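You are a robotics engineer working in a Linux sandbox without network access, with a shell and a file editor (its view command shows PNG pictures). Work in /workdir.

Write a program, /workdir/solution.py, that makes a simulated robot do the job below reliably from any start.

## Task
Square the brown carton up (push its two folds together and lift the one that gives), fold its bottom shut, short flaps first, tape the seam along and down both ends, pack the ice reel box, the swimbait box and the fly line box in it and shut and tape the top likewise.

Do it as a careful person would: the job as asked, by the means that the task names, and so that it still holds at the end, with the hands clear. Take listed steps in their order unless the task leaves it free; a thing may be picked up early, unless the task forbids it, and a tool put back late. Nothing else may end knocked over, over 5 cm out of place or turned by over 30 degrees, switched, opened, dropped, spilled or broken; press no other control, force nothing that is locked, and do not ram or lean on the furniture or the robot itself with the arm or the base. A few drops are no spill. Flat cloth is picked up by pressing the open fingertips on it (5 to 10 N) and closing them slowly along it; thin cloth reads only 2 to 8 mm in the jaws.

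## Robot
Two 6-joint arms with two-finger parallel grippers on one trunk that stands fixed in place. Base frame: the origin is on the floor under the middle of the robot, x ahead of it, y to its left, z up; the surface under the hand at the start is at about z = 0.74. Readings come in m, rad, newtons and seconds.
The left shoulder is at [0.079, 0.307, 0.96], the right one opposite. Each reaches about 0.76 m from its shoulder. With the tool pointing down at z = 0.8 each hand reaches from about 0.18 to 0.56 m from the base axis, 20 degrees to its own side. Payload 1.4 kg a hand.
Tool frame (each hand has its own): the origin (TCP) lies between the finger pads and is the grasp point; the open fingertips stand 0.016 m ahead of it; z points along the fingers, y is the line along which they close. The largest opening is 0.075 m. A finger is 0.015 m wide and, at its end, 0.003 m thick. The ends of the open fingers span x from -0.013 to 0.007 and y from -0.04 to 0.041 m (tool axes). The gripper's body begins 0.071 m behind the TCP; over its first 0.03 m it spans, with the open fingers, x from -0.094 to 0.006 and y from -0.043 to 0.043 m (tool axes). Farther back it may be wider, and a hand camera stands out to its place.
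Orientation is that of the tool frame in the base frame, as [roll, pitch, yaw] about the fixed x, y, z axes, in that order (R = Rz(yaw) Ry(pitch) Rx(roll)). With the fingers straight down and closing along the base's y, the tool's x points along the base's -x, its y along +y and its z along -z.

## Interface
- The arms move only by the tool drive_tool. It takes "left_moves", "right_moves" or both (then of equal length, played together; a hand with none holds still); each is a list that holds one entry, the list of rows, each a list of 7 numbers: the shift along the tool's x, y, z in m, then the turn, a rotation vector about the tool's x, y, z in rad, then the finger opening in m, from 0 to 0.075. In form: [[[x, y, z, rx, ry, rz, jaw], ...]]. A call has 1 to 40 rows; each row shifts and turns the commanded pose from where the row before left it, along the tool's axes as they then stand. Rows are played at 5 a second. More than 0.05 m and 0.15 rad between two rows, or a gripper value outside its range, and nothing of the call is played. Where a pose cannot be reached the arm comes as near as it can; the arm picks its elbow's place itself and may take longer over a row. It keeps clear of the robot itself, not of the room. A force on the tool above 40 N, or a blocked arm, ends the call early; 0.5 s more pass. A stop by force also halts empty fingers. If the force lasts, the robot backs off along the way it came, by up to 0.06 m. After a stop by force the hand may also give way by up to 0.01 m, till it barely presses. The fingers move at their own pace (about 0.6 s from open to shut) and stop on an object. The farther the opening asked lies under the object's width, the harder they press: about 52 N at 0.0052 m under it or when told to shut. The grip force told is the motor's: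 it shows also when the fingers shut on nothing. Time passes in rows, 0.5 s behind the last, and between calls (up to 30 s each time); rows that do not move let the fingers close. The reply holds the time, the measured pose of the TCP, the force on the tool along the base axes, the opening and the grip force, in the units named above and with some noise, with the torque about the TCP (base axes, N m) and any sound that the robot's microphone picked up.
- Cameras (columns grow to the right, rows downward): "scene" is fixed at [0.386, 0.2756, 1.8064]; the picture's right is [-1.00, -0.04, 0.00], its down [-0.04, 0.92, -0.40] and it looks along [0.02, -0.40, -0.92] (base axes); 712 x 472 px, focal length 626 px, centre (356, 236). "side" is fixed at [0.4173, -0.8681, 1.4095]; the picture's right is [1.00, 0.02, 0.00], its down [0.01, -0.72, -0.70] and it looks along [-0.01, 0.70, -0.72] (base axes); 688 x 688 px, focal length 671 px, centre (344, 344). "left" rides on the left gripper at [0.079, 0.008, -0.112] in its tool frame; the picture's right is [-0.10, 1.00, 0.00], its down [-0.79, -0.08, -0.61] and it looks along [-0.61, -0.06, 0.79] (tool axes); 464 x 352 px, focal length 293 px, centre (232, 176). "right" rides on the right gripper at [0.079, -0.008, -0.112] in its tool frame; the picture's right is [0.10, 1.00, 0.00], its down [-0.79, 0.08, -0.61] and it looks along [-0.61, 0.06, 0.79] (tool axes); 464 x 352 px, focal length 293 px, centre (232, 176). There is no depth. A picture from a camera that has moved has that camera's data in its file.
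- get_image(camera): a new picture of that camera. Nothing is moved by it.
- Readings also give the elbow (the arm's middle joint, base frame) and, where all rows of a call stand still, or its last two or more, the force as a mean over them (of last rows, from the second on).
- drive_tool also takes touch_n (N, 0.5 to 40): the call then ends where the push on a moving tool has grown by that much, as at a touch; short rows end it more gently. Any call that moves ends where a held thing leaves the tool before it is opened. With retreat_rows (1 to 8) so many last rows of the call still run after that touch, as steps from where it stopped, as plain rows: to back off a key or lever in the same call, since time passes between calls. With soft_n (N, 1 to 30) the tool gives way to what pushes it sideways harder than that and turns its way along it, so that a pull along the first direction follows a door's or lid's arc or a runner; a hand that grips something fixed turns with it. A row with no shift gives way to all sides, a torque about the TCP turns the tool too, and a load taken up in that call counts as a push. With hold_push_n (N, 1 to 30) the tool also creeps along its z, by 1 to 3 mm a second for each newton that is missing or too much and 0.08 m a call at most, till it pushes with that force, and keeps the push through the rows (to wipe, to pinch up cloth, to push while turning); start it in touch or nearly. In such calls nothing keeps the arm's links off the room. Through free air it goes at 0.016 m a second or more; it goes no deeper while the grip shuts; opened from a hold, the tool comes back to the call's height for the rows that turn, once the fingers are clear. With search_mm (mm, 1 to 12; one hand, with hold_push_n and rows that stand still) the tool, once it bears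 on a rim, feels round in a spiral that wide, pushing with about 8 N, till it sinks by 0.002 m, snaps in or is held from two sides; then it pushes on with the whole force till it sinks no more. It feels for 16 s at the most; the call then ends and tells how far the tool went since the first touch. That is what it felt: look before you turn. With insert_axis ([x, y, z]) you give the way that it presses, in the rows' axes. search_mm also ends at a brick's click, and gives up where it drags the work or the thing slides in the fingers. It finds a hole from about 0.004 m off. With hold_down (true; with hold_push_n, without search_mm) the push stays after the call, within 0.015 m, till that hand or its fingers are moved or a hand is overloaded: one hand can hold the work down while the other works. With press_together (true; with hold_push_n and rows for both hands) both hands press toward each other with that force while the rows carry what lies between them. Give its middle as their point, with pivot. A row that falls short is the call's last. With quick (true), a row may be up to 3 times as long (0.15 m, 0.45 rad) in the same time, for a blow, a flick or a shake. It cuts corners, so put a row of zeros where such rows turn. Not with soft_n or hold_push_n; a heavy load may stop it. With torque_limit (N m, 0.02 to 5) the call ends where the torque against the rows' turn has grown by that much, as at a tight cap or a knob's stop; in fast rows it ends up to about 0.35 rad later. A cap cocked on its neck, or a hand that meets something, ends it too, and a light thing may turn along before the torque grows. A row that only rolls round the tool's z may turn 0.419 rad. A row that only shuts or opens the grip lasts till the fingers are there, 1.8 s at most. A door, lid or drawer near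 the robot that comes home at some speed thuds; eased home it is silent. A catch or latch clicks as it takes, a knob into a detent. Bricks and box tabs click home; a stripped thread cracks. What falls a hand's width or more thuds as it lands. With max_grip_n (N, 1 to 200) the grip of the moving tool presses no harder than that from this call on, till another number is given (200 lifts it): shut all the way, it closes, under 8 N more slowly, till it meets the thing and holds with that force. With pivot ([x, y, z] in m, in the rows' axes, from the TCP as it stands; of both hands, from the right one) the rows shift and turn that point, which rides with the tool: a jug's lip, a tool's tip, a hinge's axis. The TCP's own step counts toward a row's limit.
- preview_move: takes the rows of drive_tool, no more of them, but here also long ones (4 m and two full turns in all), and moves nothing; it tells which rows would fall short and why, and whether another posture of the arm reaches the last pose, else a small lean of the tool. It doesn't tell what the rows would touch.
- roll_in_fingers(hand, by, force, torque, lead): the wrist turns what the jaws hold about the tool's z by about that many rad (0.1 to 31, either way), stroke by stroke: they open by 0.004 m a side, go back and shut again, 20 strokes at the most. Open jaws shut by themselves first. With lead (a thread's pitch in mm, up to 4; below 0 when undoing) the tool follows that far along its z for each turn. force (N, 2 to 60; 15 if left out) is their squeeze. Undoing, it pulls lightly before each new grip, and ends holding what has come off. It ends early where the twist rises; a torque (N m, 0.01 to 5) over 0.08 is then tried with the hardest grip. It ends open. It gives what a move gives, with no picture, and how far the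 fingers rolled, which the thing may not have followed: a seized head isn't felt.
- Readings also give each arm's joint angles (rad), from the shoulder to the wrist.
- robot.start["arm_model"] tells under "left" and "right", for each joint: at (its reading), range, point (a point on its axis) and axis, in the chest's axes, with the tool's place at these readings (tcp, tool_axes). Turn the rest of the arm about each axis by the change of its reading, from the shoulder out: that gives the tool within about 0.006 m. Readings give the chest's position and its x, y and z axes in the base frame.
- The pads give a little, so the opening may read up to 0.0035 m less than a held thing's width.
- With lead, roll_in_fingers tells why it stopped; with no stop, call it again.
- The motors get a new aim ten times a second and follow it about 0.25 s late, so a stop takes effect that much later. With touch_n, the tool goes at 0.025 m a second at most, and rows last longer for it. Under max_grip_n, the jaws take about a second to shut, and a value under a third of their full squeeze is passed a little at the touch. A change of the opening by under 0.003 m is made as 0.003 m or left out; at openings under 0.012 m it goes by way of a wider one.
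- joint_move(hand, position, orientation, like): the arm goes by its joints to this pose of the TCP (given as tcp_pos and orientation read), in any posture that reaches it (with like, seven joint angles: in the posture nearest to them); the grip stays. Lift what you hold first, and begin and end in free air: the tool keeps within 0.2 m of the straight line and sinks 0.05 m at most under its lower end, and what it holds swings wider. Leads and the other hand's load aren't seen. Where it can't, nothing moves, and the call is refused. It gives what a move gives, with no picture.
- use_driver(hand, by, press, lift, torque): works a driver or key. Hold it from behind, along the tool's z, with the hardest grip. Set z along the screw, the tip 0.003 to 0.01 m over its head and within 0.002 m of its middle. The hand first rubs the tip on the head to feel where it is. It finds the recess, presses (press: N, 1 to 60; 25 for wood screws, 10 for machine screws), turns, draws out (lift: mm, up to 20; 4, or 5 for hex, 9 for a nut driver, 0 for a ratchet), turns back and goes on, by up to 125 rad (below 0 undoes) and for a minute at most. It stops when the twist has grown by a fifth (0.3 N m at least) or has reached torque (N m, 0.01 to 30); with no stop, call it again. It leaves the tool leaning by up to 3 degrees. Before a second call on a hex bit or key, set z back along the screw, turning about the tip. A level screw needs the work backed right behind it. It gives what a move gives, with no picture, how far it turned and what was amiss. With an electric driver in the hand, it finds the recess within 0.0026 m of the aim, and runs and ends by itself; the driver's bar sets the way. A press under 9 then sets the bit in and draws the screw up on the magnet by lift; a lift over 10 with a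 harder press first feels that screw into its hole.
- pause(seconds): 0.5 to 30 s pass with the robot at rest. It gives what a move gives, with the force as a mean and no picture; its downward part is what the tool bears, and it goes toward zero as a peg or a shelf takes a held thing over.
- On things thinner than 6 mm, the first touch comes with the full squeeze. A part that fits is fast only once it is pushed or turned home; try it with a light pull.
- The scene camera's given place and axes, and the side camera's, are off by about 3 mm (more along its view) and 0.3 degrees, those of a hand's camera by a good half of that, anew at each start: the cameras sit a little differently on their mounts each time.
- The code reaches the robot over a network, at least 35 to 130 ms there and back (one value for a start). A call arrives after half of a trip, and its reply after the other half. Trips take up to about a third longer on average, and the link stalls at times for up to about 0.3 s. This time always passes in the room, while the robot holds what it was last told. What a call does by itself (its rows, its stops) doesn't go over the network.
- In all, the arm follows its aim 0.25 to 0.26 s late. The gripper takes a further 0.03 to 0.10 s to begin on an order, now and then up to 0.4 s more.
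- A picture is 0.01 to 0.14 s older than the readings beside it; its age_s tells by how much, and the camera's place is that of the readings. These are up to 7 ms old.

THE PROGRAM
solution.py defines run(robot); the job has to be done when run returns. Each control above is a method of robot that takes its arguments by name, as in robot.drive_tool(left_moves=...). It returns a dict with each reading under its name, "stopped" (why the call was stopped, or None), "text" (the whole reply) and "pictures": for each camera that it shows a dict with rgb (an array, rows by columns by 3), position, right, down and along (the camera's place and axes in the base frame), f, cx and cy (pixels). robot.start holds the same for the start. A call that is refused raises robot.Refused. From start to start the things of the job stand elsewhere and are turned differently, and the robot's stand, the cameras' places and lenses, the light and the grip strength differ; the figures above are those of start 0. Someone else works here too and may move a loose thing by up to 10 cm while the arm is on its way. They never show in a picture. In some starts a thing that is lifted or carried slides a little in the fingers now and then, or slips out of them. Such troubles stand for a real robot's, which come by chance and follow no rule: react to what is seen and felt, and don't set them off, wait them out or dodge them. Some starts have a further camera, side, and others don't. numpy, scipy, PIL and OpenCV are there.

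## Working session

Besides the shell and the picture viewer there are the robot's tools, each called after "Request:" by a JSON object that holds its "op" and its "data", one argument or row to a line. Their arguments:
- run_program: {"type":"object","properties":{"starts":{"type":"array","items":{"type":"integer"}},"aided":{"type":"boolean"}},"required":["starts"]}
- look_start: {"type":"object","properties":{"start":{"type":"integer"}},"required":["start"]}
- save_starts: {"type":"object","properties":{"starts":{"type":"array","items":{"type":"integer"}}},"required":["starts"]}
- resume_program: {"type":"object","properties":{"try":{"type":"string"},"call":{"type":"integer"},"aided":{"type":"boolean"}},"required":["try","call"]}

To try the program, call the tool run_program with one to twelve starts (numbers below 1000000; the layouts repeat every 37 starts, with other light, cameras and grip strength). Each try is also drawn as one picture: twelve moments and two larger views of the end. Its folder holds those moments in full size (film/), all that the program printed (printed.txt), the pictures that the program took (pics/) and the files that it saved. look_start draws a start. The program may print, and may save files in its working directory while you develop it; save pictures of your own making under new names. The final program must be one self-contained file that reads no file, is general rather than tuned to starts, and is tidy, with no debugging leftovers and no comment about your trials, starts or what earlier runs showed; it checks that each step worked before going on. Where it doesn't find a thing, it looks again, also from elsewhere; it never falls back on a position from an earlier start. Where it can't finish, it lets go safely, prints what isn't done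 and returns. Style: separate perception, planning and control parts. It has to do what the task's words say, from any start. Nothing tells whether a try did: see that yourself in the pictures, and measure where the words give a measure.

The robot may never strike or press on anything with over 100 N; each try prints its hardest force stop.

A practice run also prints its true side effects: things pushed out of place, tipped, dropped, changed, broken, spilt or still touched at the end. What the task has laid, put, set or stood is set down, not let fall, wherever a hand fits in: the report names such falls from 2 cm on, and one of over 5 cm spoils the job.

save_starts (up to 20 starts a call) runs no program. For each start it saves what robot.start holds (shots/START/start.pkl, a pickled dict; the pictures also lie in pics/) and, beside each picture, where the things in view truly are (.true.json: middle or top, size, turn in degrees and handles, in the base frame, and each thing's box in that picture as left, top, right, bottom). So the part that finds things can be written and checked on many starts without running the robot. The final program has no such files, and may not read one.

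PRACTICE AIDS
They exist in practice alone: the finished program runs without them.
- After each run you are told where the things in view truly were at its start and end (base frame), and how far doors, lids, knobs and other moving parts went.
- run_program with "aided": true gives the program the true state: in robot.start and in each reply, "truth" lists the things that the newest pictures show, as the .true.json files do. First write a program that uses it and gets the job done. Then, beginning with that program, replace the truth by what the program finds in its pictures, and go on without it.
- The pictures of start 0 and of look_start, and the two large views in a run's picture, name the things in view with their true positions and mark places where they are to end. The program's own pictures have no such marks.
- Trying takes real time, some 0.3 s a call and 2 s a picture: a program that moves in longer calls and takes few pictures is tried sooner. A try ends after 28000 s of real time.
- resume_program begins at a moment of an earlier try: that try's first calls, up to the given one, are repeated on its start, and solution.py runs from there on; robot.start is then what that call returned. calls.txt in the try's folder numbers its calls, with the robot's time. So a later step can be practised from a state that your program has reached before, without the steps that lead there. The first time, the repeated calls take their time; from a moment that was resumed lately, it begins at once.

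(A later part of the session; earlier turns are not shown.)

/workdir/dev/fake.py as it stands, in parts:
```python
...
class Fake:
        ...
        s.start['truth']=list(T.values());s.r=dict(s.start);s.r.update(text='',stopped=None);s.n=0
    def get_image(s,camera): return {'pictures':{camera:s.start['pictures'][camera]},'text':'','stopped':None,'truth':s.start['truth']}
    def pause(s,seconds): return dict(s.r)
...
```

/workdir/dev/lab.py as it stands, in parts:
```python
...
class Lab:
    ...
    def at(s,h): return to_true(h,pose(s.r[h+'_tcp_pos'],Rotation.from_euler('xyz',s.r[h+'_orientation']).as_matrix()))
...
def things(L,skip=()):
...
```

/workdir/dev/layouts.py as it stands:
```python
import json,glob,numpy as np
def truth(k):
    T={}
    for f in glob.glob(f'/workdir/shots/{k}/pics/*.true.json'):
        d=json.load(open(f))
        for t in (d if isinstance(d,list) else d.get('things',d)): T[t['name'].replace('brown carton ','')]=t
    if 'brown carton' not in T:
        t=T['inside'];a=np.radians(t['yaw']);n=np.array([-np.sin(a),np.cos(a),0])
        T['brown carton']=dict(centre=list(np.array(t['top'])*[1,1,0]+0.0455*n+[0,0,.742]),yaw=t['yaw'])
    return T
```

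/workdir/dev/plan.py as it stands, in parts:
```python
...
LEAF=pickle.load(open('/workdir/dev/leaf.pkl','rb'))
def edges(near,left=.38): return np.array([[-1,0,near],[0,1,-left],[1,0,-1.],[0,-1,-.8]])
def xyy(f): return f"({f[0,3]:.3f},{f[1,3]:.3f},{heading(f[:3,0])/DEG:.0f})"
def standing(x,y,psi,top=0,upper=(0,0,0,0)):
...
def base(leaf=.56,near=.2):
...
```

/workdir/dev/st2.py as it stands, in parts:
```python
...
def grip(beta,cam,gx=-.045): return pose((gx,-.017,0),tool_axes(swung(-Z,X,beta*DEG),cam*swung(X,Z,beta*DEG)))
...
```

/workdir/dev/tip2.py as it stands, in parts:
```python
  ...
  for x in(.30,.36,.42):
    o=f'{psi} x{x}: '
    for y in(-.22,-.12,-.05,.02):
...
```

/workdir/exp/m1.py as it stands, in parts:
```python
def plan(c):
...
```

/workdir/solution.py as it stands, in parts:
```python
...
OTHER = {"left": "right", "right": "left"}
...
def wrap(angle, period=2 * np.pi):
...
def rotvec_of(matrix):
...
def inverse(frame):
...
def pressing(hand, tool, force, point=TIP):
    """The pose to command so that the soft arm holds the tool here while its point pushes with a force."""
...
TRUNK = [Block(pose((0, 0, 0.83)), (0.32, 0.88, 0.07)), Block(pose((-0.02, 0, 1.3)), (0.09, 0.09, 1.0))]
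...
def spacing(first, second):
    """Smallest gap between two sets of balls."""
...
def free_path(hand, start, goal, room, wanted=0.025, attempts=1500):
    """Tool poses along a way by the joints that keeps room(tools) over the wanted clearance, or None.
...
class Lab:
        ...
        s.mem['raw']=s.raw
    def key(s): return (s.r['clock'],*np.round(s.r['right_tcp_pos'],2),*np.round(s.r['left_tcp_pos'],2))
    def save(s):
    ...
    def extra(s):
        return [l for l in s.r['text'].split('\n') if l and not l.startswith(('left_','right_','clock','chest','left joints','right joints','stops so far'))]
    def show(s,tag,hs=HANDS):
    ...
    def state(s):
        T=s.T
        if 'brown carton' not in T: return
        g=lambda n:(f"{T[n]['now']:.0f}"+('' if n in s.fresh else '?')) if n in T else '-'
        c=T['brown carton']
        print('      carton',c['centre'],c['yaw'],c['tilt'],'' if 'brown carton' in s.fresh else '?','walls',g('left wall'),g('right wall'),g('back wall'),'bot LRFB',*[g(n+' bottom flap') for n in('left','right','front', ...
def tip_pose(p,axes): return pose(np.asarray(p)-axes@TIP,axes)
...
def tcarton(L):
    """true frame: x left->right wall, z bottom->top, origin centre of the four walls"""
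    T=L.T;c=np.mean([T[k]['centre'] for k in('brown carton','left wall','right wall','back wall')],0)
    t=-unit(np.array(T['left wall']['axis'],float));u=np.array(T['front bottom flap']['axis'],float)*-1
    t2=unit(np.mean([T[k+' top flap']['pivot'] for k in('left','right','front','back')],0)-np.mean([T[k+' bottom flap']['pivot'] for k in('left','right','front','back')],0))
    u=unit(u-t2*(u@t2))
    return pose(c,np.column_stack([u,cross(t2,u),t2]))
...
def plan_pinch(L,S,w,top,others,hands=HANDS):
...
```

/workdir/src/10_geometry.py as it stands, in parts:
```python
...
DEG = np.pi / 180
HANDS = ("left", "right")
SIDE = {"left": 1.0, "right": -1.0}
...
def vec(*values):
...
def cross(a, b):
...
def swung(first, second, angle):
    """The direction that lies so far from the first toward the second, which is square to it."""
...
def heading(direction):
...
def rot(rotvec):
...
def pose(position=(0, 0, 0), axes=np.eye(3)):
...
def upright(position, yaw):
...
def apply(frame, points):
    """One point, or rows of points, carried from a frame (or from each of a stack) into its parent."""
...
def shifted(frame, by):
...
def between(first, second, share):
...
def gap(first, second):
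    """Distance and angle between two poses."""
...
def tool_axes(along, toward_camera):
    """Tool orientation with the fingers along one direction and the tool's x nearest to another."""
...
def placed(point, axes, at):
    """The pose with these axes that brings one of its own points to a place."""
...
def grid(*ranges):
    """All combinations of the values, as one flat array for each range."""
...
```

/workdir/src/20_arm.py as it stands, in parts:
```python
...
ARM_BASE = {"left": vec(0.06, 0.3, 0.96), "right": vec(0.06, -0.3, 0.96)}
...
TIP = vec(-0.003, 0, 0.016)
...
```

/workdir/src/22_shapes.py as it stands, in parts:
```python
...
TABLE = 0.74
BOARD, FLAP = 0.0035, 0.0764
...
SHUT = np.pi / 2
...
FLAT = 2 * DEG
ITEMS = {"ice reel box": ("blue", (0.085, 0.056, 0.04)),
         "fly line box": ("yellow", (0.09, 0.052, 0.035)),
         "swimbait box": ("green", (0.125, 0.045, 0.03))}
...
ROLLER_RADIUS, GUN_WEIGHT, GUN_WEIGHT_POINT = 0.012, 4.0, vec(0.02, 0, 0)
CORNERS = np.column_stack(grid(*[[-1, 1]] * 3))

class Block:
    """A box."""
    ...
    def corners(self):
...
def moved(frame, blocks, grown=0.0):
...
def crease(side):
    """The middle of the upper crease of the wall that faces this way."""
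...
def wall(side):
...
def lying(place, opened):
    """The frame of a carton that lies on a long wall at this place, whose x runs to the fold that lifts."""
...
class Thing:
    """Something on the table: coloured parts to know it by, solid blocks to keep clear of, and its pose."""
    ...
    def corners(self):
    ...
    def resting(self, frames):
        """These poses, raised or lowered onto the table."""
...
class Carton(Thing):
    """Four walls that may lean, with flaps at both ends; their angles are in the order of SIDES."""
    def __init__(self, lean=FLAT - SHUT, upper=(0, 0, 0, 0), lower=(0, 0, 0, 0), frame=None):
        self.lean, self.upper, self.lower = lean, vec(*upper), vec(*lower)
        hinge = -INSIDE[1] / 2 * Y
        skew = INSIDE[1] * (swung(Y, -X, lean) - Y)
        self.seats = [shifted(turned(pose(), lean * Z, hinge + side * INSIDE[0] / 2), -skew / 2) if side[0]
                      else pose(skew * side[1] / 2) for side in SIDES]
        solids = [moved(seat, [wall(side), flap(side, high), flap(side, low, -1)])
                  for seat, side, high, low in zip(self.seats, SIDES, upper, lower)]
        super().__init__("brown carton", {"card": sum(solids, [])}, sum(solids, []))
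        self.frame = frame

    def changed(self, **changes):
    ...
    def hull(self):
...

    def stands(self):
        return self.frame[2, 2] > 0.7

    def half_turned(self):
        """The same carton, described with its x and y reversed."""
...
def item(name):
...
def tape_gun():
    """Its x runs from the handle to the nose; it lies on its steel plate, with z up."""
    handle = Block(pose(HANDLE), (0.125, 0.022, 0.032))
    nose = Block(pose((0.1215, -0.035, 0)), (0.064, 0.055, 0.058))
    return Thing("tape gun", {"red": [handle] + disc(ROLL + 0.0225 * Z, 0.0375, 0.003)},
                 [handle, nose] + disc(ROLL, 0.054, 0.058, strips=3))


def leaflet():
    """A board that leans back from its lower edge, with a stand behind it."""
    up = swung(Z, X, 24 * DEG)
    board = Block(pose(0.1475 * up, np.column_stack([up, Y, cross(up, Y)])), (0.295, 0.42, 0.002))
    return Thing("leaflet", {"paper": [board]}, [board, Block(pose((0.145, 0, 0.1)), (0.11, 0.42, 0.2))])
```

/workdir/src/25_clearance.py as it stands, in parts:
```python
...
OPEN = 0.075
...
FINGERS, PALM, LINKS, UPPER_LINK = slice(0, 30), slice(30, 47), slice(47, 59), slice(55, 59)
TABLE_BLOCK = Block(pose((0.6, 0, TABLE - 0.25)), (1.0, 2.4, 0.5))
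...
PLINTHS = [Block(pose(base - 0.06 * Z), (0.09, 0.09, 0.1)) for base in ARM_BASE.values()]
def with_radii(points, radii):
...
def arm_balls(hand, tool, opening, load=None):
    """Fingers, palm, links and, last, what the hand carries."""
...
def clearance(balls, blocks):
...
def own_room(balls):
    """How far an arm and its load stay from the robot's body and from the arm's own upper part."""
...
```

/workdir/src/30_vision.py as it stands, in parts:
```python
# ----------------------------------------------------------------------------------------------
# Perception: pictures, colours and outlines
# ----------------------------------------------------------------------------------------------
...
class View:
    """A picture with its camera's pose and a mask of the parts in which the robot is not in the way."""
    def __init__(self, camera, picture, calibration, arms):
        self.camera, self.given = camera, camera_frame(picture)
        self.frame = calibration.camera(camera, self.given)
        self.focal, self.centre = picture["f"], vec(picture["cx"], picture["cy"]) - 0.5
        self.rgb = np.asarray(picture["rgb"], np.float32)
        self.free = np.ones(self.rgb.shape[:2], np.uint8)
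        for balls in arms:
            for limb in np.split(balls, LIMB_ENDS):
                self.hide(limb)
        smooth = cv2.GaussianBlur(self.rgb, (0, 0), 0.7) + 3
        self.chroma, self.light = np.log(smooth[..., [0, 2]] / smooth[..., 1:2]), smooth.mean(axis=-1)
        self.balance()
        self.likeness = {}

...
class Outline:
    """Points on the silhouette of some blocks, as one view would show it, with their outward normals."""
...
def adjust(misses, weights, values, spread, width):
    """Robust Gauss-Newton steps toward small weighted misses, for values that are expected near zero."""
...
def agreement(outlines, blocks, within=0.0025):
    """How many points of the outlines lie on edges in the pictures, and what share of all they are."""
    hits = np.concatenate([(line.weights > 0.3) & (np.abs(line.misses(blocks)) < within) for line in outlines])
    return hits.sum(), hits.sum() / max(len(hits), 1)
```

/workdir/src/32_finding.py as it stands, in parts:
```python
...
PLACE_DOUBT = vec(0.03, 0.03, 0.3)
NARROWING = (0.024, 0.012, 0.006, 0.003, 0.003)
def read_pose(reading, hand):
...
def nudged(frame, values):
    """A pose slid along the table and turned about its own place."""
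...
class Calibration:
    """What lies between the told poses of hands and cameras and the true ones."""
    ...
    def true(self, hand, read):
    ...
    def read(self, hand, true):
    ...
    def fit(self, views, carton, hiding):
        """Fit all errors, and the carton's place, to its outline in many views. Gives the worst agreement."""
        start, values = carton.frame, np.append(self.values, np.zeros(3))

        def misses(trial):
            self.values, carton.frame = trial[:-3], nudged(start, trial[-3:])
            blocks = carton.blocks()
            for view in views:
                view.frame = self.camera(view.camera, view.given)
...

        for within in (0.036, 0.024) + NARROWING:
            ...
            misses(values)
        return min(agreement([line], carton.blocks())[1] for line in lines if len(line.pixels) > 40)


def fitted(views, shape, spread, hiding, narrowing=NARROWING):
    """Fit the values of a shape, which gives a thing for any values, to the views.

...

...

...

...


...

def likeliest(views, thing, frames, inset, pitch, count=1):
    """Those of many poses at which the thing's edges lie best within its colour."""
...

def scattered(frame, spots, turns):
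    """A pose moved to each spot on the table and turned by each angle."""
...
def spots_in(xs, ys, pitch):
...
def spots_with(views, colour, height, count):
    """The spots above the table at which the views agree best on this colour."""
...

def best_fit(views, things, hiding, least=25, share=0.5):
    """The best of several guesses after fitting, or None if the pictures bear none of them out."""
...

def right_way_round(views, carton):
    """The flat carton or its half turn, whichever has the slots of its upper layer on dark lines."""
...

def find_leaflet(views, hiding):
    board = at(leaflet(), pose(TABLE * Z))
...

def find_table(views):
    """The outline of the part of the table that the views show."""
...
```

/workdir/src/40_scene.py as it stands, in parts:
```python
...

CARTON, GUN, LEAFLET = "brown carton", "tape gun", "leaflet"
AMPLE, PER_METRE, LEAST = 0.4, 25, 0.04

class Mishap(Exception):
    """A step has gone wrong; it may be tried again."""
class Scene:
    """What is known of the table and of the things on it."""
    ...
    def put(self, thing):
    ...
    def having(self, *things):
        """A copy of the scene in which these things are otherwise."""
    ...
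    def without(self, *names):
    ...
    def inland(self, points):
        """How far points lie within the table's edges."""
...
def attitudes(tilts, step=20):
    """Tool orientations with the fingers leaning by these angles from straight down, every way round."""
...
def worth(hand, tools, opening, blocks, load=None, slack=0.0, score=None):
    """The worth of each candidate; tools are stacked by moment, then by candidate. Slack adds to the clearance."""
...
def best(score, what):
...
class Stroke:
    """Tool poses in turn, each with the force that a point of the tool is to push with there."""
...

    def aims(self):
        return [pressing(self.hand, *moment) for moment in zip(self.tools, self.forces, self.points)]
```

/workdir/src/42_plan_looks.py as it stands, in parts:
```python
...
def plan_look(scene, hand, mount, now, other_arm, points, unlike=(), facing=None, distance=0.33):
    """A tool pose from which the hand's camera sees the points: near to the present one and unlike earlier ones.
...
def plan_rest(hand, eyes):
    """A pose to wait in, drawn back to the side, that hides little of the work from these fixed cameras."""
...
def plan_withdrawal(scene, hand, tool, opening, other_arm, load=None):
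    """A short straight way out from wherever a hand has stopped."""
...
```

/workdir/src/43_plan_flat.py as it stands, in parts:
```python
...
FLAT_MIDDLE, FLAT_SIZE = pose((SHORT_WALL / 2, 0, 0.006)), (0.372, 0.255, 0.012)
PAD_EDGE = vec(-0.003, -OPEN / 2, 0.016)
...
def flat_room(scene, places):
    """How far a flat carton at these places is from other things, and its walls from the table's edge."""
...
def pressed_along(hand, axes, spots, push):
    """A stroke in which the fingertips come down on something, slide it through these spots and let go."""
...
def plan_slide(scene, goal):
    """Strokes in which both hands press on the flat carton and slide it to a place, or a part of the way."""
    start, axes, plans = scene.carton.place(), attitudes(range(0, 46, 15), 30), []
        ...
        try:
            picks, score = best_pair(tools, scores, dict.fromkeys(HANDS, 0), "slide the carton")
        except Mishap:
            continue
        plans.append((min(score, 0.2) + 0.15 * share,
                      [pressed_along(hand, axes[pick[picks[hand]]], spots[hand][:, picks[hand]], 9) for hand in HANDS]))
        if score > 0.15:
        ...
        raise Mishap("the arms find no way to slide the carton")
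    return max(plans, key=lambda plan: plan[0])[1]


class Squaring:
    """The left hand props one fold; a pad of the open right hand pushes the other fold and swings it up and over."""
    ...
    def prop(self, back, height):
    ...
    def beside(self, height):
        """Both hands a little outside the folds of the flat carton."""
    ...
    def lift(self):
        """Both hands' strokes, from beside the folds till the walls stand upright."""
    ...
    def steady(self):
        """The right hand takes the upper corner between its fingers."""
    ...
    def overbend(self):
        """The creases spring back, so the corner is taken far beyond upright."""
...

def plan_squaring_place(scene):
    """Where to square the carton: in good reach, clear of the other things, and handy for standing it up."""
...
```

```bash
cd /workdir; cat dev/st4.py dev/st5.py; cat runs/039*/printed.txt runs/041*/printed.txt runs/042*/printed.txt runs/043*/printed.txt | grep -v "carton \[" | cut -c1-200
```

```text
import sys;sys.path[:0]=['/workdir','/workdir/dev']
from solution import *
Rl,par=dirs(10,70,15,20,45)
SP=[(.08,.05),(.08,-.05),(0,.05),(-.08,.05),(0,-.05)]
HS=np.concatenate([placed(TIP,Rl,vec(a,b,.005)) for a,b in SP])
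def rb(T,G): return arm_balls('right',T,.02,gun_load(G)[::2])
def ok(T,G): return np.minimum(reach_margin('right',T),10*clearance(rb(T,G),TRUNK+[TABLE_BLOCK]))
def few(b): return b[...,np.r_[0,4,8,11,12:b.shape[-2]],:][...,np.r_[0:4,22:b.shape[-2]-8],:]
def score(x,y,psi,top,verbose=False):
    S=upright(vec(x,y,top),psi*DEG);out=[(0,0,0,0,0)];H2=None
    for beta in(-15,0,15,30):
        G=gun_hold(1,-.04,beta)
        th=np.array([-90,-100,-115.]);TA=np.array([[S@gun_at(vec(.1256,0,z),X,t)@G for t in th] for z in(-.055,.015)]);mA=ok(TA,G).min(0)
        tb=np.array([-40,-25,-10,5,20.]);TB=np.array([[S@gun_at(vec(-.1256,0,z),X,t)@G for t in tb] for z in(-.06,.015)]);mB=ok(TB,G).min(0)
        if min(mA.max(),mB.max())<.08: continue
        if H2 is None:
            H=S@HS;m=np.minimum(reach_margin('left',H),reach_margin('left',shifted(H,.03*Z)));k=np.where(m>.12)[0]
            if not len(k):return out[0]
            m=np.minimum(m[k],10*clearance(body_balls('left',H[k]),TRUNK+[body_block(S)]));k=k[m>.1];m2=m[m>.1];H2=H[k];b2=few(arm_balls('left',H2,0.));k2=k
            if not len(k):return out[0]
            t,c,hx=grid(np.arange(-70,71,10)*DEG,[-1,1],[-.08,-.04]);H=S@placed(TIP,tool_axes(swung(-Z,X,t),c[:,None]*swung(X,Z,t)),hx[:,None]*X+.005*Z)
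            m1=np.minimum(reach_margin('left',H),reach_margin('left',shifted(H,.06*Z)));b1=few(arm_balls('left',H,.04));m1=np.minimum(m1,10*clearance(body_balls('left',H),TRUNK+[body_block(S)]))
        Tt=S@gun_at(vec(.06,0,.015),X,-85)@G
        s1=max(min(mA[k],np.minimum(m1,5*spacing(b1,np.vstack([rb(TA[0,k],G),rb(Tt,G)])[::2])).max()) for k in range(3))
        for k in range(len(tb)):
            if mB[k]<.08:continue
            sc=np.minimum(m2,5*spacing(b2,rb(TB[:,k],G)[:,22:].reshape(-1,4)));i=sc.argmax();s2=min(mB[k],sc[i]);out.append((min(s1,s2),s1,s2,beta,tb[k],mB[k],m2[i],SP[k2[i]//len(Rl)],par[k2[i]%len(Rl)]))
    return max(out,key=lambda o:o[0]+.01*o[2])
if __name__=='__main__':
  P=range(-120,1,15);top=float(sys.argv[1])
  print('top',top,'  ',*[f'{p:9}' for p in P])
  for x,y in [(x,y) for y in(0,-.08,-.16,-.24) for x in(.34,.39,.44,.49)]:
    print(f'   {x:.2f} {y:+.2f} ',*[(lambda s:f'{s[1]:4.2f}/{s[2]:4.2f}'.replace('0.',' .') if s[1] else '        .')(score(x,y,p,top)) for p in P],flush=True)
import sys,pickle;sys.path[:0]=['/workdir','/workdir/dev']
import st4;from st4 import *
LF=pickle.load(open('/workdir/dev/leaf.pkl','rb'));T0=list(TRUNK)
up=unit(vec(.125,0,.265))
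def board(k): x,y,a=LF[k];return Block(upright(vec(x,y,TABLE),a)@pose(up*.15+.03*cross(Y,up)*np.sign(cross(Y,up)[0]),np.c_[up,Y,cross(up,Y)]),(.3,.44,.06))
top=float(sys.argv[1])
for k in(13,31,2,7,4,0,18):
    B=board(k);st4.TRUNK[:]=T0+[B];res=[]
    for x,y,p in zip(*grid(np.arange(.36,.48,.02),np.arange(-.26,.03,.04),np.arange(-100,-10,10.))):
        S=upright(vec(x,y,top),p*DEG);d=B.distance(apply(S,np.array([(a*.114,b*.079,TABLE-top) for a in(-1,0,1) for b in(-1,1)]))).min()
        if d<.025 or (d>.07 and x<.42):continue
        res.append((score(x,y,p,top),x,y,p,d))
    res.sort(key=lambda r:-r[0][0]);print(k,np.round(LF[k],2))
    for r in res[:3]:print('   ',np.round(r[1:],3),np.round(r[0][:7],2),r[0][7:],flush=True)
c[ 0.391 -0.06   0.916] u[ 0.378 -0.926  0.   ] top[0. 0. 1.]
on wall roller [118.  -3. -50.] th -93 FR [ 4.1 -1.6 -1. ] FL [ 0.  -0.8 17.8] gap 0.0218 true-model centre [ 4. -2. -2.]
[-0.67, -0.27, 0.01] 57.9
   ! ['heard: rip']
up-0.03 roller [118.  -4. -32.] th -93 FR [ 4.3 -0.3 -0.5] FL [ 0.4  0.1 17.8] gap 0.0218 true-model centre [ 4. -2. -2.]
up-0.012 roller [118.  -4. -16.] th -93 FR [ 4.  -0.6 -1.1] FL [ 0.4 -0.5 17.2] gap 0.0218 true-model centre [ 4. -3. -1.]
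off roller [135.   1.  12.] th -92 FR [ 0.2 -0.6 -1.4] FL [-0.2  0.7 17.1] gap 0.0218 true-model centre [-0. -2. -2.]
over roller [94. -2. 17.] th -84 FR [-0.5  0.9  0.6] FL [ 0.1 -0.3 18. ] gap 0.0218 true-model centre [ 0. -2. -1.]
   ! ['heard: rip']
pressed roller [97. -2. 13.] th -83 FR [-1.  -0.6  9.2] FL [ 0.   0.  17.7] gap 0.0218 true-model centre [-2. -1.  2.]
   ! ['heard: rip, rip']
top roller [43. -1. 13.] th -77 FR [ 1.4 -0.1 10.3] FL [-0.2 -0.1 17.6] gap 0.0218 true-model centre [-1. -2.  1.]
   ! ['heard: rip, rip']
mid roller [-24.  -2.  14.] th -64 FR [ 1.1 -0.3 10. ] FL [-0.1 -0.4  0.3] gap 0.0218 true-model centre [-2. -2. -0.]
   ! ['heard: rip, rip']
end roller [-88.  -3.  14.] th -50 FR [ 1.9 -0.3  6.8] FL [ 0.6 -0.9 -0.6] gap 0.0218 true-model centre [-1. -2. -1.]
0.03924845619245687
   ! ['heard: rip']
released roller [-118.    1.   16.] th -50 FR [ 1.  -1.2 -1.1] FL [-0.1 -0.4  0.4] gap 0.0218 true-model centre [-2. -2. -4.]
corner2 roller [-134.   -1.   -5.] th -40 FR [ 0.5 -0.1  0.8] FL [-0.  -0.9  0.8] gap 0.0218 true-model centre [-1. -2. -3.]
down roller [-128.   -3.  -55.] th -38 FR [ 0.1 -0.7  0.2] FL [ 0.   0.  -0.4] gap 0.0218 true-model centre [-2. -3. -4.]
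tilt-50 roller [-131.   -1.  -59.] th -51 FR [-1.6  0.2 -0.7] FL [-0.2  0.1  1.1] gap 0.0218 true-model centre [-3. -3. -5.]
tilt-62 roller [-134.   -0.  -57.] th -63 FR [-2.1  1.  -0.7] FL [ 0.6 -0.4 -0.3] gap 0.0218 true-model centre [-4. -3. -5.]
away roller [-147.    1.  -55.] th -63 FR [ 0.6 -0.4  0. ] FL [-0.  -0.5  0.5] gap 0.0218 true-model centre [-2. -1. -5.]
away roller [-167.    1.  -54.] th -76 FR [-1.6  0.4 -1.4] FL [-0.1 -0.3  0.4] gap 0.0218 true-model centre [-5. -2. -5.]
away roller [-167.    1.  -15.] th -91 FR [-0.6  0.8 -0.1] FL [-0.1 -0.7  0.8] gap 0.0218 true-model centre [-6. -2. -5.]
away roller [-166.    0.   33.] th -90 FR [ 0.  -0.4 -1.3] FL [-0.1  0.1 -0.4] gap 0.0218 true-model centre [-6. -2. -5.]
away roller [-153.   -1.   75.] th -81 FR [ 0.9 -1.2 -1. ] FL [-0.2  0.2  1.1] gap 0.0218 true-model centre [-5. -2. -4.]
   ! ['heard: snap']
back roller [100.  -1.  84.] th -80 FR [-0.7  1.6 -0.2] FL [-0.6  0.4 -0.4] gap 0.0218 true-model centre [-2. -2. -2.]
look 0.5999462684023976
```

```bash
cd /workdir; ls runs/042_start5/pics | tail -16; python3 dev/mont.py v/a.jpg 3 520 $(ls runs/042_start5/pics/*side.png | tail -6)
```

```text
341_scene.json
341_scene.png
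342_side.json
342_side.png
344_scene.json
344_scene.png
345_side.json
345_side.png
347_scene.json
347_scene.png
348_side.json
348_side.png
350_scene.json
350_scene.png
351_side.json
351_side.png
```

View /workdir/v/a.jpg

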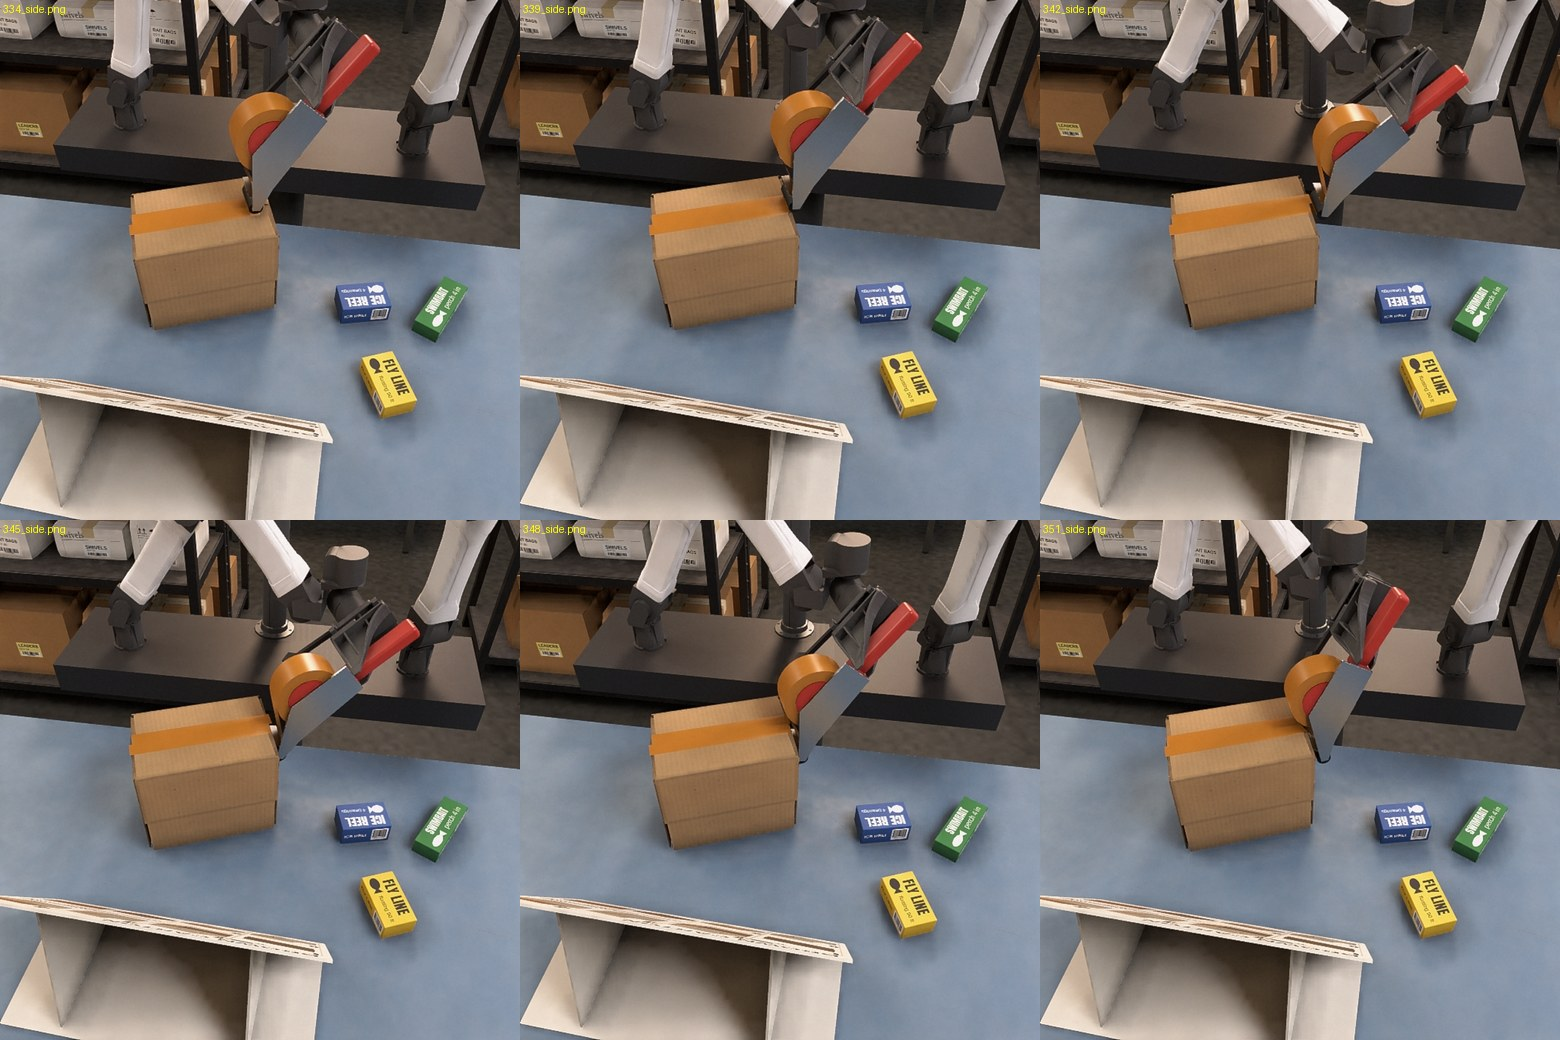

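```bash
cd /workdir; cat > src/46_plan_items.py <<'E'
# ----------------------------------------------------------------------------------------------
# Planning: picking boxes up, setting them aside and packing them
# ----------------------------------------------------------------------------------------------

HOVER = 0.055
FLOOR = -0.045
WORK_AREA = Block(pose((0.36, -0.18, TABLE)), (0.44, 0.66, 0.2))
# The ends of the carton stay free, so that the short flaps can be creased deep into it.
PACKING = {"ice reel box": upright(vec(0, 0.031, FLOOR), 0),
           "fly line box": upright(vec(0, -0.032, FLOOR), 0),
           "swimbait box": upright(vec(0, 0, FLOOR + 0.039), SHUT)}


def width_in(box, grip):
    return 2 * np.abs(grip[:3, 1]) @ box.solids[0].half


def box_grips(box):
    """Tool poses in a box's frame that take it by two upright faces, and how much speaks against each."""
    half, up = box.solids[0].half, np.rint(box.frame[2, :3])
    tilt, camera, along = grid(np.arange(-60, 61, 5) * DEG, vec(-1, 1), vec(-0.6, -0.3, 0, 0.3, 0.6))
    grips, costs = [], []
    for closing in np.eye(3):
        if closing @ up == 0 and closing @ half < 0.03:
            length = cross(up, closing)
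            axes = tool_axes(swung(-up, length, tilt), camera[:, None] * swung(length, up, tilt))
            spots = along[:, None] * length * half + (np.abs(up) @ half - 0.023) * up
            grips.append(placed(TIP, axes, spots))
            costs.append(0.12 * np.abs(along) + 0.03 * np.abs(tilt))
    return np.concatenate(grips), np.concatenate(costs)


def picks(scene, name, hand):
    """The grips with which a hand can take a box where it lies, and their worth."""
    box = scene.things[name]
    grips, costs = box_grips(box)
    tools = box.frame @ grips
    score = worth(hand, [tools, shifted(tools, HOVER * Z)], OPEN, scene.blocks(name), slack=0.004)
    palms = arm_balls(hand, tools, OPEN)[:, PALM]
    score = np.minimum(score, PER_METRE * clearance(palms, [TABLE_BLOCK] + box.blocks()))
    keep = (score > LEAST) & (clearance(arm_balls(hand, tools, OPEN), [TABLE_BLOCK]) > 0.002)
    return grips[keep], score[keep], costs[keep]


def parking_spots(scene, name, keep_free):
    """Poses for a box in easy reach of the left hand, away from other things and from some blocks."""
    box = scene.things[name]
    frames = scattered(box.frame, spots_in((0.24, 0.56), (0.1, 0.45), 0.025), np.arange(0, 360, 30) * DEG)
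    rim = apply(frames, box.solids[0].rim(0, 0.03))
    points = with_radii(rim, np.zeros(rim.shape[1]))
    room = np.min([clearance(points, scene.blocks(name)) - 0.03, clearance(points, keep_free),
                   scene.inland(rim).min(axis=1) - 0.015], axis=0)
    reach = np.linalg.norm(frames[:, :2, 3] - ARM_BASE["left"][:2], axis=1)
    score = 2 * np.minimum(room, 0.02) - np.maximum(np.abs(reach - 0.33) - 0.07, 0) - 0.15 * gap(frames, box.frame)[0]
    order = np.argsort(-score)
    return frames[order[room[order] > 0][:72]]


def plan_transfer(scene, name, goals):
    """A hand, its grip on a box and one of the goals, for a move across the table."""
    plans = []
    for hand in HANDS:
        grips, first, costs = picks(scene, name, hand)
        for rank, goal in enumerate(goals if len(grips) else ()):
            tools = goal @ grips
            score = worth(hand, [tools, shifted(tools, HOVER * Z)], OPEN, scene.blocks(name), score=first)
            rating = np.where(score > LEAST, 1 + np.minimum(score, 0.25) - costs - 0.0005 * rank, 0)
            plans.append((rating.max(), hand, grips[rating.argmax()], goal))
    return plans[best(vec(0, *[plan[0] for plan in plans]), "move the " + name) - 1][1:]


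def plan_pull(scene, name):
    """A stroke that presses on a box which is out of a good grip's reach, and draws it nearer."""
    box = scene.things[name]
    top = box.frame[:3, 3] * (1, 1, 2) - TABLE * Z
    hand = max(HANDS, key=lambda h: SIDE[h] * (top[1] + 0.12))
    axes = attitudes(range(0, 61, 10), 20)
    home = heading(ARM_BASE[hand] - top)
    ways = [0.12 * swung(X, Y, home + turn * DEG) for turn in (0, -20, 20, -40, 40, -60, 60)]
    rim = apply(box.frame, box.solids[0].rim(0, 0.03))
    rooms = [clearance(with_radii((rim + vec(0.3, 0.6, 1)[:, None, None] * way).reshape(-1, 3), np.zeros(3 * len(rim))),
                       scene.blocks(name)) for way in ways]
    spots = top + np.linspace(0, 1, 4)[:, None] * ways[np.argmax(np.minimum(rooms, 0.02))]
    tools = [placed(TIP, axes, spot) for spot in (spots[0] + 0.03 * Z, spots[0], spots[-1])]
    score = worth(hand, tools, 0, scene.blocks(name) + [TABLE_BLOCK]) - 0.2 * np.abs(axes[:, 2, 1])
    return pressed_along(hand, axes[best(score, "reach the " + name)], spots, 4)


def packing_way(carton, box, lean, half_turn):
    """The box's poses from over the carton down to its place; it leans so that the hand keeps off the wall."""
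    spot = PACKING[box.name]
    attitude = rot(-heading(box.frame[:3, :3] @ longest_level_axis(box)) * Z) @ box.frame[:3, :3]
    axes = rot(lean * np.sign(spot[1, 3]) * X) @ spot[:3, :3] @ rot(half_turn * np.pi * Z) @ attitude
    goal = pose(spot[:3, 3] - (box.corners() @ axes.T)[:, 2].min() * Z, axes)
    over = crease(Y)[2] + FLAP + 0.015 - spot[2, 3]
    return carton.frame @ shifted(goal, np.array([over * Z - 0.5 * spot[1, 3] * Y, 0.055 * Z, 0 * Z]))


def longest_level_axis(box):
    return X if abs(box.frame[2, 0]) < 0.7 else Y


def plan_packing(scene, name):
    """A hand, its grip on a box, and the box's way down into the carton."""
    carton, box, plans = scene.carton, scene.things[name], []
    blocks = scene.blocks(CARTON, *ITEMS) + carton.blocks()
    for hand in HANDS:
        grips, first, costs = picks(scene, name, hand)
        leans = vec(5, 8, 11) * DEG if PACKING[name][1, 3] else [0]
        for lean, half_turn in itertools.product(leans if len(grips) else (), (0, 1)):
            way = packing_way(carton, box, lean, half_turn)
            tools = np.concatenate([way, [between(way[0], way[1], 0.5)]])[:, None] @ grips
            score = worth(hand, tools, width_in(box, grips[0]) + 0.006, blocks, slack=0.004, score=first)
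            rating = np.where(score > LEAST, 1 + np.minimum(score, 0.25) - 0.3 * costs - 0.3 * lean, 0)
            plans.append((rating.max(), hand, grips[rating.argmax()], way))
    return plans[best(vec(0, *[plan[0] for plan in plans]), "pack the " + name) - 1]


E
cat > dev/pack.py <<'E'
from plan import *
s=base(.6)
for n,p in zip(ITEMS,((.3,.3),(.42,.28),(.52,.25))):
    b=item(n);b.frame=b.resting(upright(vec(*p,0),0));s.put(b)
for psi in(-110,-90,-70,-50,-20,0):
  for x in(.30,.34,.38,.42):
    o=f'{psi} x{x}: '
    for y in(-.03,.02,.07,.12):
        s.put(standing(x,y,psi,1))
        for n in ITEMS:
            try:
                r,h,g,way=plan_packing(s,n);o+=f' {h[0]}{r-1:.2f}'
            except Mishap:o+='   - '
        o+=' |'
    print(o.replace('0.','.'),flush=True)
E
cat > dev/items.py <<'E'
from plan import *
def scene_of(k):
    T=truth(k);s=Scene();x,y,a=LEAF[k];s.put(at(leaflet(),upright(vec(x,y,TABLE),a)));s.table=edges(.25)
    c=T['brown carton'];s.put(Carton(frame=lying(upright(vec(*c['centre'][:2],TABLE),c['yaw']*DEG),FLAT)))
    for n in ITEMS: s.put(at(item(n),upright(vec(*T[n]['centre']),T[n]['yaw']*DEG)))
    return s
if __name__=='__main__':
  for k in range(37):
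    s=scene_of(k);o=f'{k} '
    for n in ITEMS:
        w=picks(s,n,'left')[1];r=picks(s,n,'right')[1];o+=f' | {xyy(s.things[n].frame)} {max(w,default=0):.2f} {max(r,default=0):.2f}'
    if ' 0.00 0.00' in o: print(o.replace('0.','.'))
E
cd dev; time python3 pack.py; python3 items.py
```

```text
-110 x.3:  l.16 l-.01 l.13 | l.16 l.05 l.18 | l.16 l.08 l.18 | l.07 l.09 l.18 |
-110 x.34:  l.16 l.03 l.12 | l.16 l.04 l.16 | l.16 l.06 l.18 |   -  l.06 l.18 |
-110 x.38:  l.12 l-.01 l.09 | l.16 l-.01 l.12 | l.16 l.02 l.16 |   -    -    -  |
-110 x.42:  l.11   -  l.08 | l.15   -  l.12 | l.16   -  l.12 | l-.02   -    -  |
-90 x.3:  l.15 l.00 l.13 | l.16 l.06 l.18 | l.16 l.09 l.18 | l.16 l.10 l.18 |
-90 x.34:  l.12 l-.01 l.12 | l.16 l.00 l.16 | l.16 l.05 l.18 | l.16 l.02 l.05 |
-90 x.38:  l.04 l-.01 l.08 | l.15 l-.01 l.12 | l.16 l.00 l.16 | l.16   -  l.05 |
-90 x.42:    -  l-.01 l.06 | l.08 l-.01 l.09 | l.16 l-.01 l.12 | l.16   -    -  |
-70 x.3:  l.09 l.00 l.14 | l.16 l.09 l.18 | l.16 l.11 l.18 |   -  l.13 l.18 |
-70 x.34:  l.05 l-.01 l.12 | l.15 l.01 l.16 | l.16 l.09 l.18 |   -  l.09 l.12 |
-70 x.38:    -  l-.01 l.06 | l.09 l-.01 l.12 | l.16 l.00 l.16 | l.02   -    -  |
-70 x.42:    -  l-.01 l.03 | l.04 l-.01 l.08 | l.13 l-.01 l.12 | l.16   -    -  |
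-50 x.3:  l.05 l.06 l.14 | l.13 l.14 l.18 | l.16 l.15 l.18 | l.07 l.15 l.18 |
-50 x.34:  l.02 l-.01 l.08 | l.08 l.08 l.17 | l.15 l.12 l.18 |   -  l.14 l.18 |
-50 x.38:    -  l-.01   -  | l.05 l-.01 l.12 | l.13 l.05 l.17 |   -  l.09 l.12 |
-50 x.42:    -  l-.01   -  |   -  l-.01 l.03 | l.05 l-.01 l.12 |   -    -    -  |
-20 x.3:  l.01 l.15 l.13 | l.06 l.15 l.18 | l.10 l.15 l.18 | l.15 l.15 l.18 |
-20 x.34:    -  l.09 l.12 | l.05 l.15 l.16 | l.07 l.15 l.18 | l.14 l.15 l.18 |
-20 x.38:    -  l-.01 l.07 |   -  l.07 l.12 | l.05 l.14 l.17 | l.09 l.15 l.18 |
-20 x.42:    -  l-.01   -  |   -  l-.01 l.05 | l-.00 l.01 l.12 | l.05 l.09 l.15 |
0 x.3:    -  l.15 l.13 | l.05 l.15 l.18 | l.07 l.15 l.18 | l.10 l.15 l.18 |
0 x.34:    -  l.15 l.12 | l.01 l.15 l.16 | l.05 l.15 l.18 | l.07 l.15 l.18 |
0 x.38:    -  l.04 l.08 |   -  l.15 l.12 | l.05 l.15 l.16 | l.07 l.15   -  |
0 x.42:    -  l-.01 l.04 |   -  l.00 l.08 |   -  l.13 l.12 | l.05 l.15   -  |
28  | (.363,.247,-10) .40 .00 | (.471,.290,97) .39 .00 | (.582,.224,-98) .00 .00
34  | (.438,.042,-73) .40 .40 | (.695,.133,84) .00 .00 | (.539,.193,119) .40 .00
real	0m12.057s
user	0m11.973s
sys	0m0.098s
```

```bash
cd /workdir; python3 - <<'E'
p='/workdir/src/32_finding.py';s=open(p).read()
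a=s.index('def fitted(');b=s.index('def likeliest(')
s=s[:a]+'''class Fit:
    """A thing as fitted to some views: how many points of its outline they show, and what share lie on edges."""

    def __init__(self, thing, hits, shown):
        self.thing, self.hits, self.shown, self.share = thing, hits, shown, hits / max(shown, 1)
        self.merit = hits * self.share


def at(thing, frame):
    twin = copy.copy(thing)
    twin.frame = frame
    return twin


def variants(thing):
    """The thing as a function of the values that pictures can correct, and how far each may be off."""
    if not isinstance(thing, Carton) or thing.is_flat():
        return lambda values: at(thing, nudged(thing.frame, values)), PLACE_DOUBT

    def shape(values):
        carton = thing.changed(lean=thing.lean + values[3], upper=thing.upper + values[4:])
        return at(carton, carton.resting(nudged(thing.frame, values)))

    loose = np.where(np.abs(thing.upper - SHUT) < 12 * DEG, 1, 8) if thing.stands() else np.ones(4)
    return shape, np.concatenate([PLACE_DOUBT, [5 * DEG if thing.stands() else 20 * DEG], loose * DEG])


def refined(views, thing, hiding, narrowing=NARROWING):
    """Fit a thing to the views from nearby."""
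    shape, spread = variants(thing)
    values = np.zeros(len(spread))
    (colour, _), = thing.parts.items()

    def seen(trial):
        variant = shape(trial)
        return moved(variant.frame, variant.parts[colour])

    def misses(trial):
        blocks = seen(trial)
        return np.concatenate([line.misses(blocks) for line in lines])

    for within in narrowing:
        lines = [Outline(view, seen(values), hiding).search(colour, within) for view in views]
        weights = np.concatenate([line.weights * (0.15 if line.view.camera in HANDS else 0.1) for line in lines])
        values = adjust(misses, weights, values, spread, within / 3)
    return Fit(shape(values), *agreement(lines, seen(values)))


'''+s[b:]
a=s.index('def best_fit(');b=s.index('def right_way_round(')
s=s[:a]+'''def guesses(views, thing, attitudes):
    """A few likely poses of a thing anywhere on the table, resting in one of these attitudes."""
    (colour, blocks), = thing.parts.items()
    found = []
    for axes in attitudes:
        frame = thing.resting(pose(axes=axes))
        if colour == "card":
            frames = scattered(frame, spots_in((0.2, 0.66), (-0.5, 0.3), 0.015), np.arange(-90, 90, 6) * DEG)
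            found += likeliest(views, thing, frames, 0.008, 0.06, count=3)
        elif colour == "paper":
            frames = scattered(frame, spots_in((0.45, 0.9), (-0.45, 0.2), 0.012), np.arange(-28, 29, 4) * DEG)
            found += likeliest(views, thing, frames, 0.007, 0.03, count=3)
        elif len(spots := spots_with(views, colour, TABLE + 0.03, 150)):
            frames = scattered(frame, spots, np.arange(0, 360, 10) * DEG)
            frames = shifted(frames, (frames[:, :3, 3] - apply(frames, blocks[0].frame[:3, 3])) * (1, 1, 0))
            found += likeliest(views, thing, frames, 0.004, 0.012, count=3)
    return [at(thing, frame) for frame in found]


def find(views, thing, attitudes, hiding):
    """The best fit of a thing anywhere on the table."""
    fits = [refined(views, guess, hiding, NARROWING[thing.name in ITEMS:]) for guess in guesses(views, thing, attitudes)]
    return max(fits, key=lambda fit: fit.merit, default=Fit(thing, 0, 0))


'''+s[b:]
a=s.index('def find_leaflet(');b=s.index('def find_table(')
s=s[:a]+s[b:]
s=s.replace('''        return min(agreement([line], carton.blocks())[1] for line in lines if len(line.pixels) > 40)''','''        return Fit(carton, *agreement(lines, carton.blocks()))''').replace(' to its outline in many views. Gives the worst agreement.',' to its outline in many views.')
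open(p,'w').write(s)
p='/workdir/src/30_vision.py';s=open(p).read()
s=s.replace('''"""How many points of the outlines lie on edges in the pictures, and what share of all they are."""''','''"""How many points of the outlines lie on edges in the pictures, and how many there are."""''').replace("return hits.sum(), hits.sum() / max(len(hits), 1)","return hits.sum(), len(hits)")
open(p,'w').write(s)
p='/workdir/src/22_shapes.py';s=open(p).read()
s=s.replace('''    def stands(self):''','''    def is_flat(self):
        return self.lean < 2 * FLAT - SHUT

    def stands(self):''')
s=s.replace('''ITEMS = {"ice''','''CARTON, GUN, LEAFLET = "brown carton", "tape gun", "leaflet"
ITEMS = {"ice''').replace('super().__init__("brown carton",','super().__init__(CARTON,').replace('Thing("tape gun",','Thing(GUN,').replace('Thing("leaflet",','Thing(LEAFLET,')
open(p,'w').write(s)
p='/workdir/src/40_scene.py';s=open(p).read()
s=s.replace('CARTON, GUN, LEAFLET = "brown carton", "tape gun", "leaflet"\n','')
open(p,'w').write(s)
p='/workdir/src/43_plan_flat.py';s=open(p).read()
s=s[:s.index('def plan_squaring_place')]
open(p,'w').write(s)
E
cat > src/49_plan_places.py <<'E'
# ----------------------------------------------------------------------------------------------
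# Planning: the places on the table at which both arms can do each part of the work
# ----------------------------------------------------------------------------------------------

SQUARING_PLACE = upright(vec(0.41, -0.06, TABLE), -105 * DEG)
TAPING_PLACE = upright(vec(0.43, -0.18, TABLE), -47 * DEG)
TURNING_PLACE = upright(vec(0.39, -0.05, TABLE), -90 * DEG)
PACKING_PLACE = upright(vec(0.33, 0.05, TABLE), -60 * DEG)


def around(place, shift, turn):
    """Places near one, the nearest first."""
    steps = np.linspace(-1, 1, 9)
    x, y, yaw = grid(shift * steps, shift * steps, turn * steps[::2])
    order = np.argsort(np.hypot(x, y) + 0.15 * np.abs(yaw), kind="stable")
    return shifted(place @ upright(vec(0, 0, 0), yaw), np.column_stack([x, y, 0 * x]))[order]


def free_places(scene, carton, places, attitude=np.eye(3), room=0.025):
    """The carton's poses at those places where it has the table under it and keeps clear of other things."""
    frames = carton.resting(places @ pose(axes=attitude))
    rim = apply(frames, at(carton, pose()).hull().rim(0, 0.03))
    free = clearance(with_radii(rim, np.zeros(rim.shape[1])), scene.blocks(CARTON) + TRUNK) > room
    return frames[free & (scene.inland(rim).min(axis=1) > -0.015)]


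def either_way(frames):
    """Each pose and its half turn about the vertical."""
    return np.array([frame @ upright(vec(0, 0, 0), turn) for frame in frames for turn in (0, np.pi)])


def taping_places(scene):
    return free_places(scene.without(*ITEMS), Carton(0), around(TAPING_PLACE, 0.06, 10 * DEG))


def packing_places(scene):
    return free_places(scene, Carton(0, lower=[SHUT] * 4), around(PACKING_PLACE, 0.08, 30 * DEG), room=0.012)


def plan_stand_up(scene):
    """The pinch that stands a lying carton on its far end, at the taping place if it can."""
    places = taping_places(scene)
    nearby = free_places(scene, Carton(0), around(shifted(TAPING_PLACE, (-0.04, 0.05, 0)), 0.04, 40 * DEG))
    goals = either_way(np.concatenate([places[:1], places[3:20:8], nearby[::40]]))
    return plan_pinch(scene, [scene.carton.resting(goal) for goal in goals], 0.02)


def plan_squaring_place(scene):
    """Where to square the carton: in good reach, clear of the other things, and handy for standing it up."""
    fixed, places = scene.without(*ITEMS), around(SQUARING_PLACE, 0.06, 8 * DEG)
    room, support = flat_room(fixed, places)
    score = np.min([Squaring(places, FLAT).worth(fixed.blocks(CARTON)), 20 * room, 10 * support + 0.1], axis=0)
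    distance, angle = gap(places, SQUARING_PLACE)
    plans = []
    for index in np.argsort(distance + 0.15 * angle - np.minimum(score, 0.22))[:12]:
        try:
            onward = plan_stand_up(fixed.having(Carton(0, frame=lying(places[index], SHUT))))[0]
        except Mishap:
            onward = 0
        plans.append((min(score[index], onward + 0.02) + 0.1 * score[index], places[index]))
        if plans[-1][0] > 0.22:
            break
    return max(plans, key=lambda plan: plan[0])[1]


E
cat > src/60_rig.py <<'E'
# ----------------------------------------------------------------------------------------------
# Control: the arms
# ----------------------------------------------------------------------------------------------

ROW_TIME, MOST_ROWS = 0.2, 40


def thinned(start, path, shift, turn):
    """Few of a way's poses, with about this shift or turn between them."""
    poses = np.array([start, *path])
    distance, angle = gap(poses[:-1], poses[1:])
    cost = np.append(0, np.cumsum(np.maximum(np.maximum(distance / shift, angle / turn), 1e-6)))
    places = np.interp(np.linspace(0, cost[-1], int(np.ceil(1.05 * cost[-1])) + 1)[1:], cost, np.arange(len(poses)))
    return [between(poses[k], poses[k + 1], place - k)
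            for place, k in zip(places, np.minimum(places.astype(int), len(poses) - 2))]


class Rig:
    """The robot, driven by the true poses of its hands."""

    def __init__(self, robot, scene):
        self.robot, self.scene, self.reading = robot, scene, robot.start
        self.calibration = Calibration(robot.start)
        self.sent = {hand: read_pose(robot.start, hand) for hand in HANDS}
        self.openings = dict.fromkeys(HANDS, OPEN)
        self.held = {}
        self.heard = []
        eyes = [picture["position"] for camera, picture in robot.start["pictures"].items() if camera not in HANDS]
        self.rests = {hand: plan_rest(hand, eyes) for hand in HANDS}

    def at(self, hand):
        return self.calibration.true(hand, read_pose(self.reading, hand))

    def gap(self, hand):
        return self.reading[hand + "_finger_gap"]

    def force(self, hand):
        return np.array(self.reading[hand + "_contact_force"])

    def load(self, hand):
        if hand in self.held:
            name, grip = self.held[hand]
            return self.scene.things[name].load(grip)

    def balls(self, hand):
        return arm_balls(hand, self.at(hand), self.gap(hand), self.load(hand))

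    def view(self, camera, picture=None):
        picture = picture or self.robot.get_image(camera=camera)["pictures"][camera]
        return View(camera, picture, self.calibration, [arm_balls(h, self.at(h), self.gap(h)) for h in HANDS])

    def bearing(self, hand, tools):
        """The poses to aim at, so that a heavy load does not pull the hand down from these."""
        name, grip = self.held.get(hand, (None, None))
        return pressing(hand, tools, GUN_WEIGHT * Z, apply(inverse(grip), GUN_WEIGHT_POINT)) if name == GUN else tools

    def follow(self, paths, speed=0.1, spin=0.6, still=0, **options):
        """Move hands together through equally many poses each. Gives whether a wanted touch has ended the move."""
        aims = {hand: np.concatenate([[self.sent[hand]], self.calibration.read(hand, self.bearing(hand, np.array(path)))])
                for hand, path in paths.items()}
        distance, angle = np.max([gap(path[:-1], path[1:]) for path in aims.values()], axis=0)
        counts = np.ceil(np.maximum(distance / speed, angle / spin) / ROW_TIME - 0.02).astype(int)
        steps = [(k, (n + 1) / count) for k, count in enumerate(counts) for n in range(count)]
        steps += [(len(counts) - 1, 1)] * max(still, not steps)
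        for first in range(0, len(steps), MOST_ROWS):
            moves = {}
            for hand, path in aims.items():
                rows = []
                for k, share in steps[first:first + MOST_ROWS]:
                    aim = between(path[k], path[k + 1], share)
                    step, self.sent[hand] = inverse(self.sent[hand]) @ aim, aim
                    rows.append([float(value) for value in (*step[:3, 3], *rotvec_of(step), self.openings[hand])])
                moves[hand + "_moves"] = [rows]
            trouble = self.call(self.robot.drive_tool, **moves, **options)
            if trouble:
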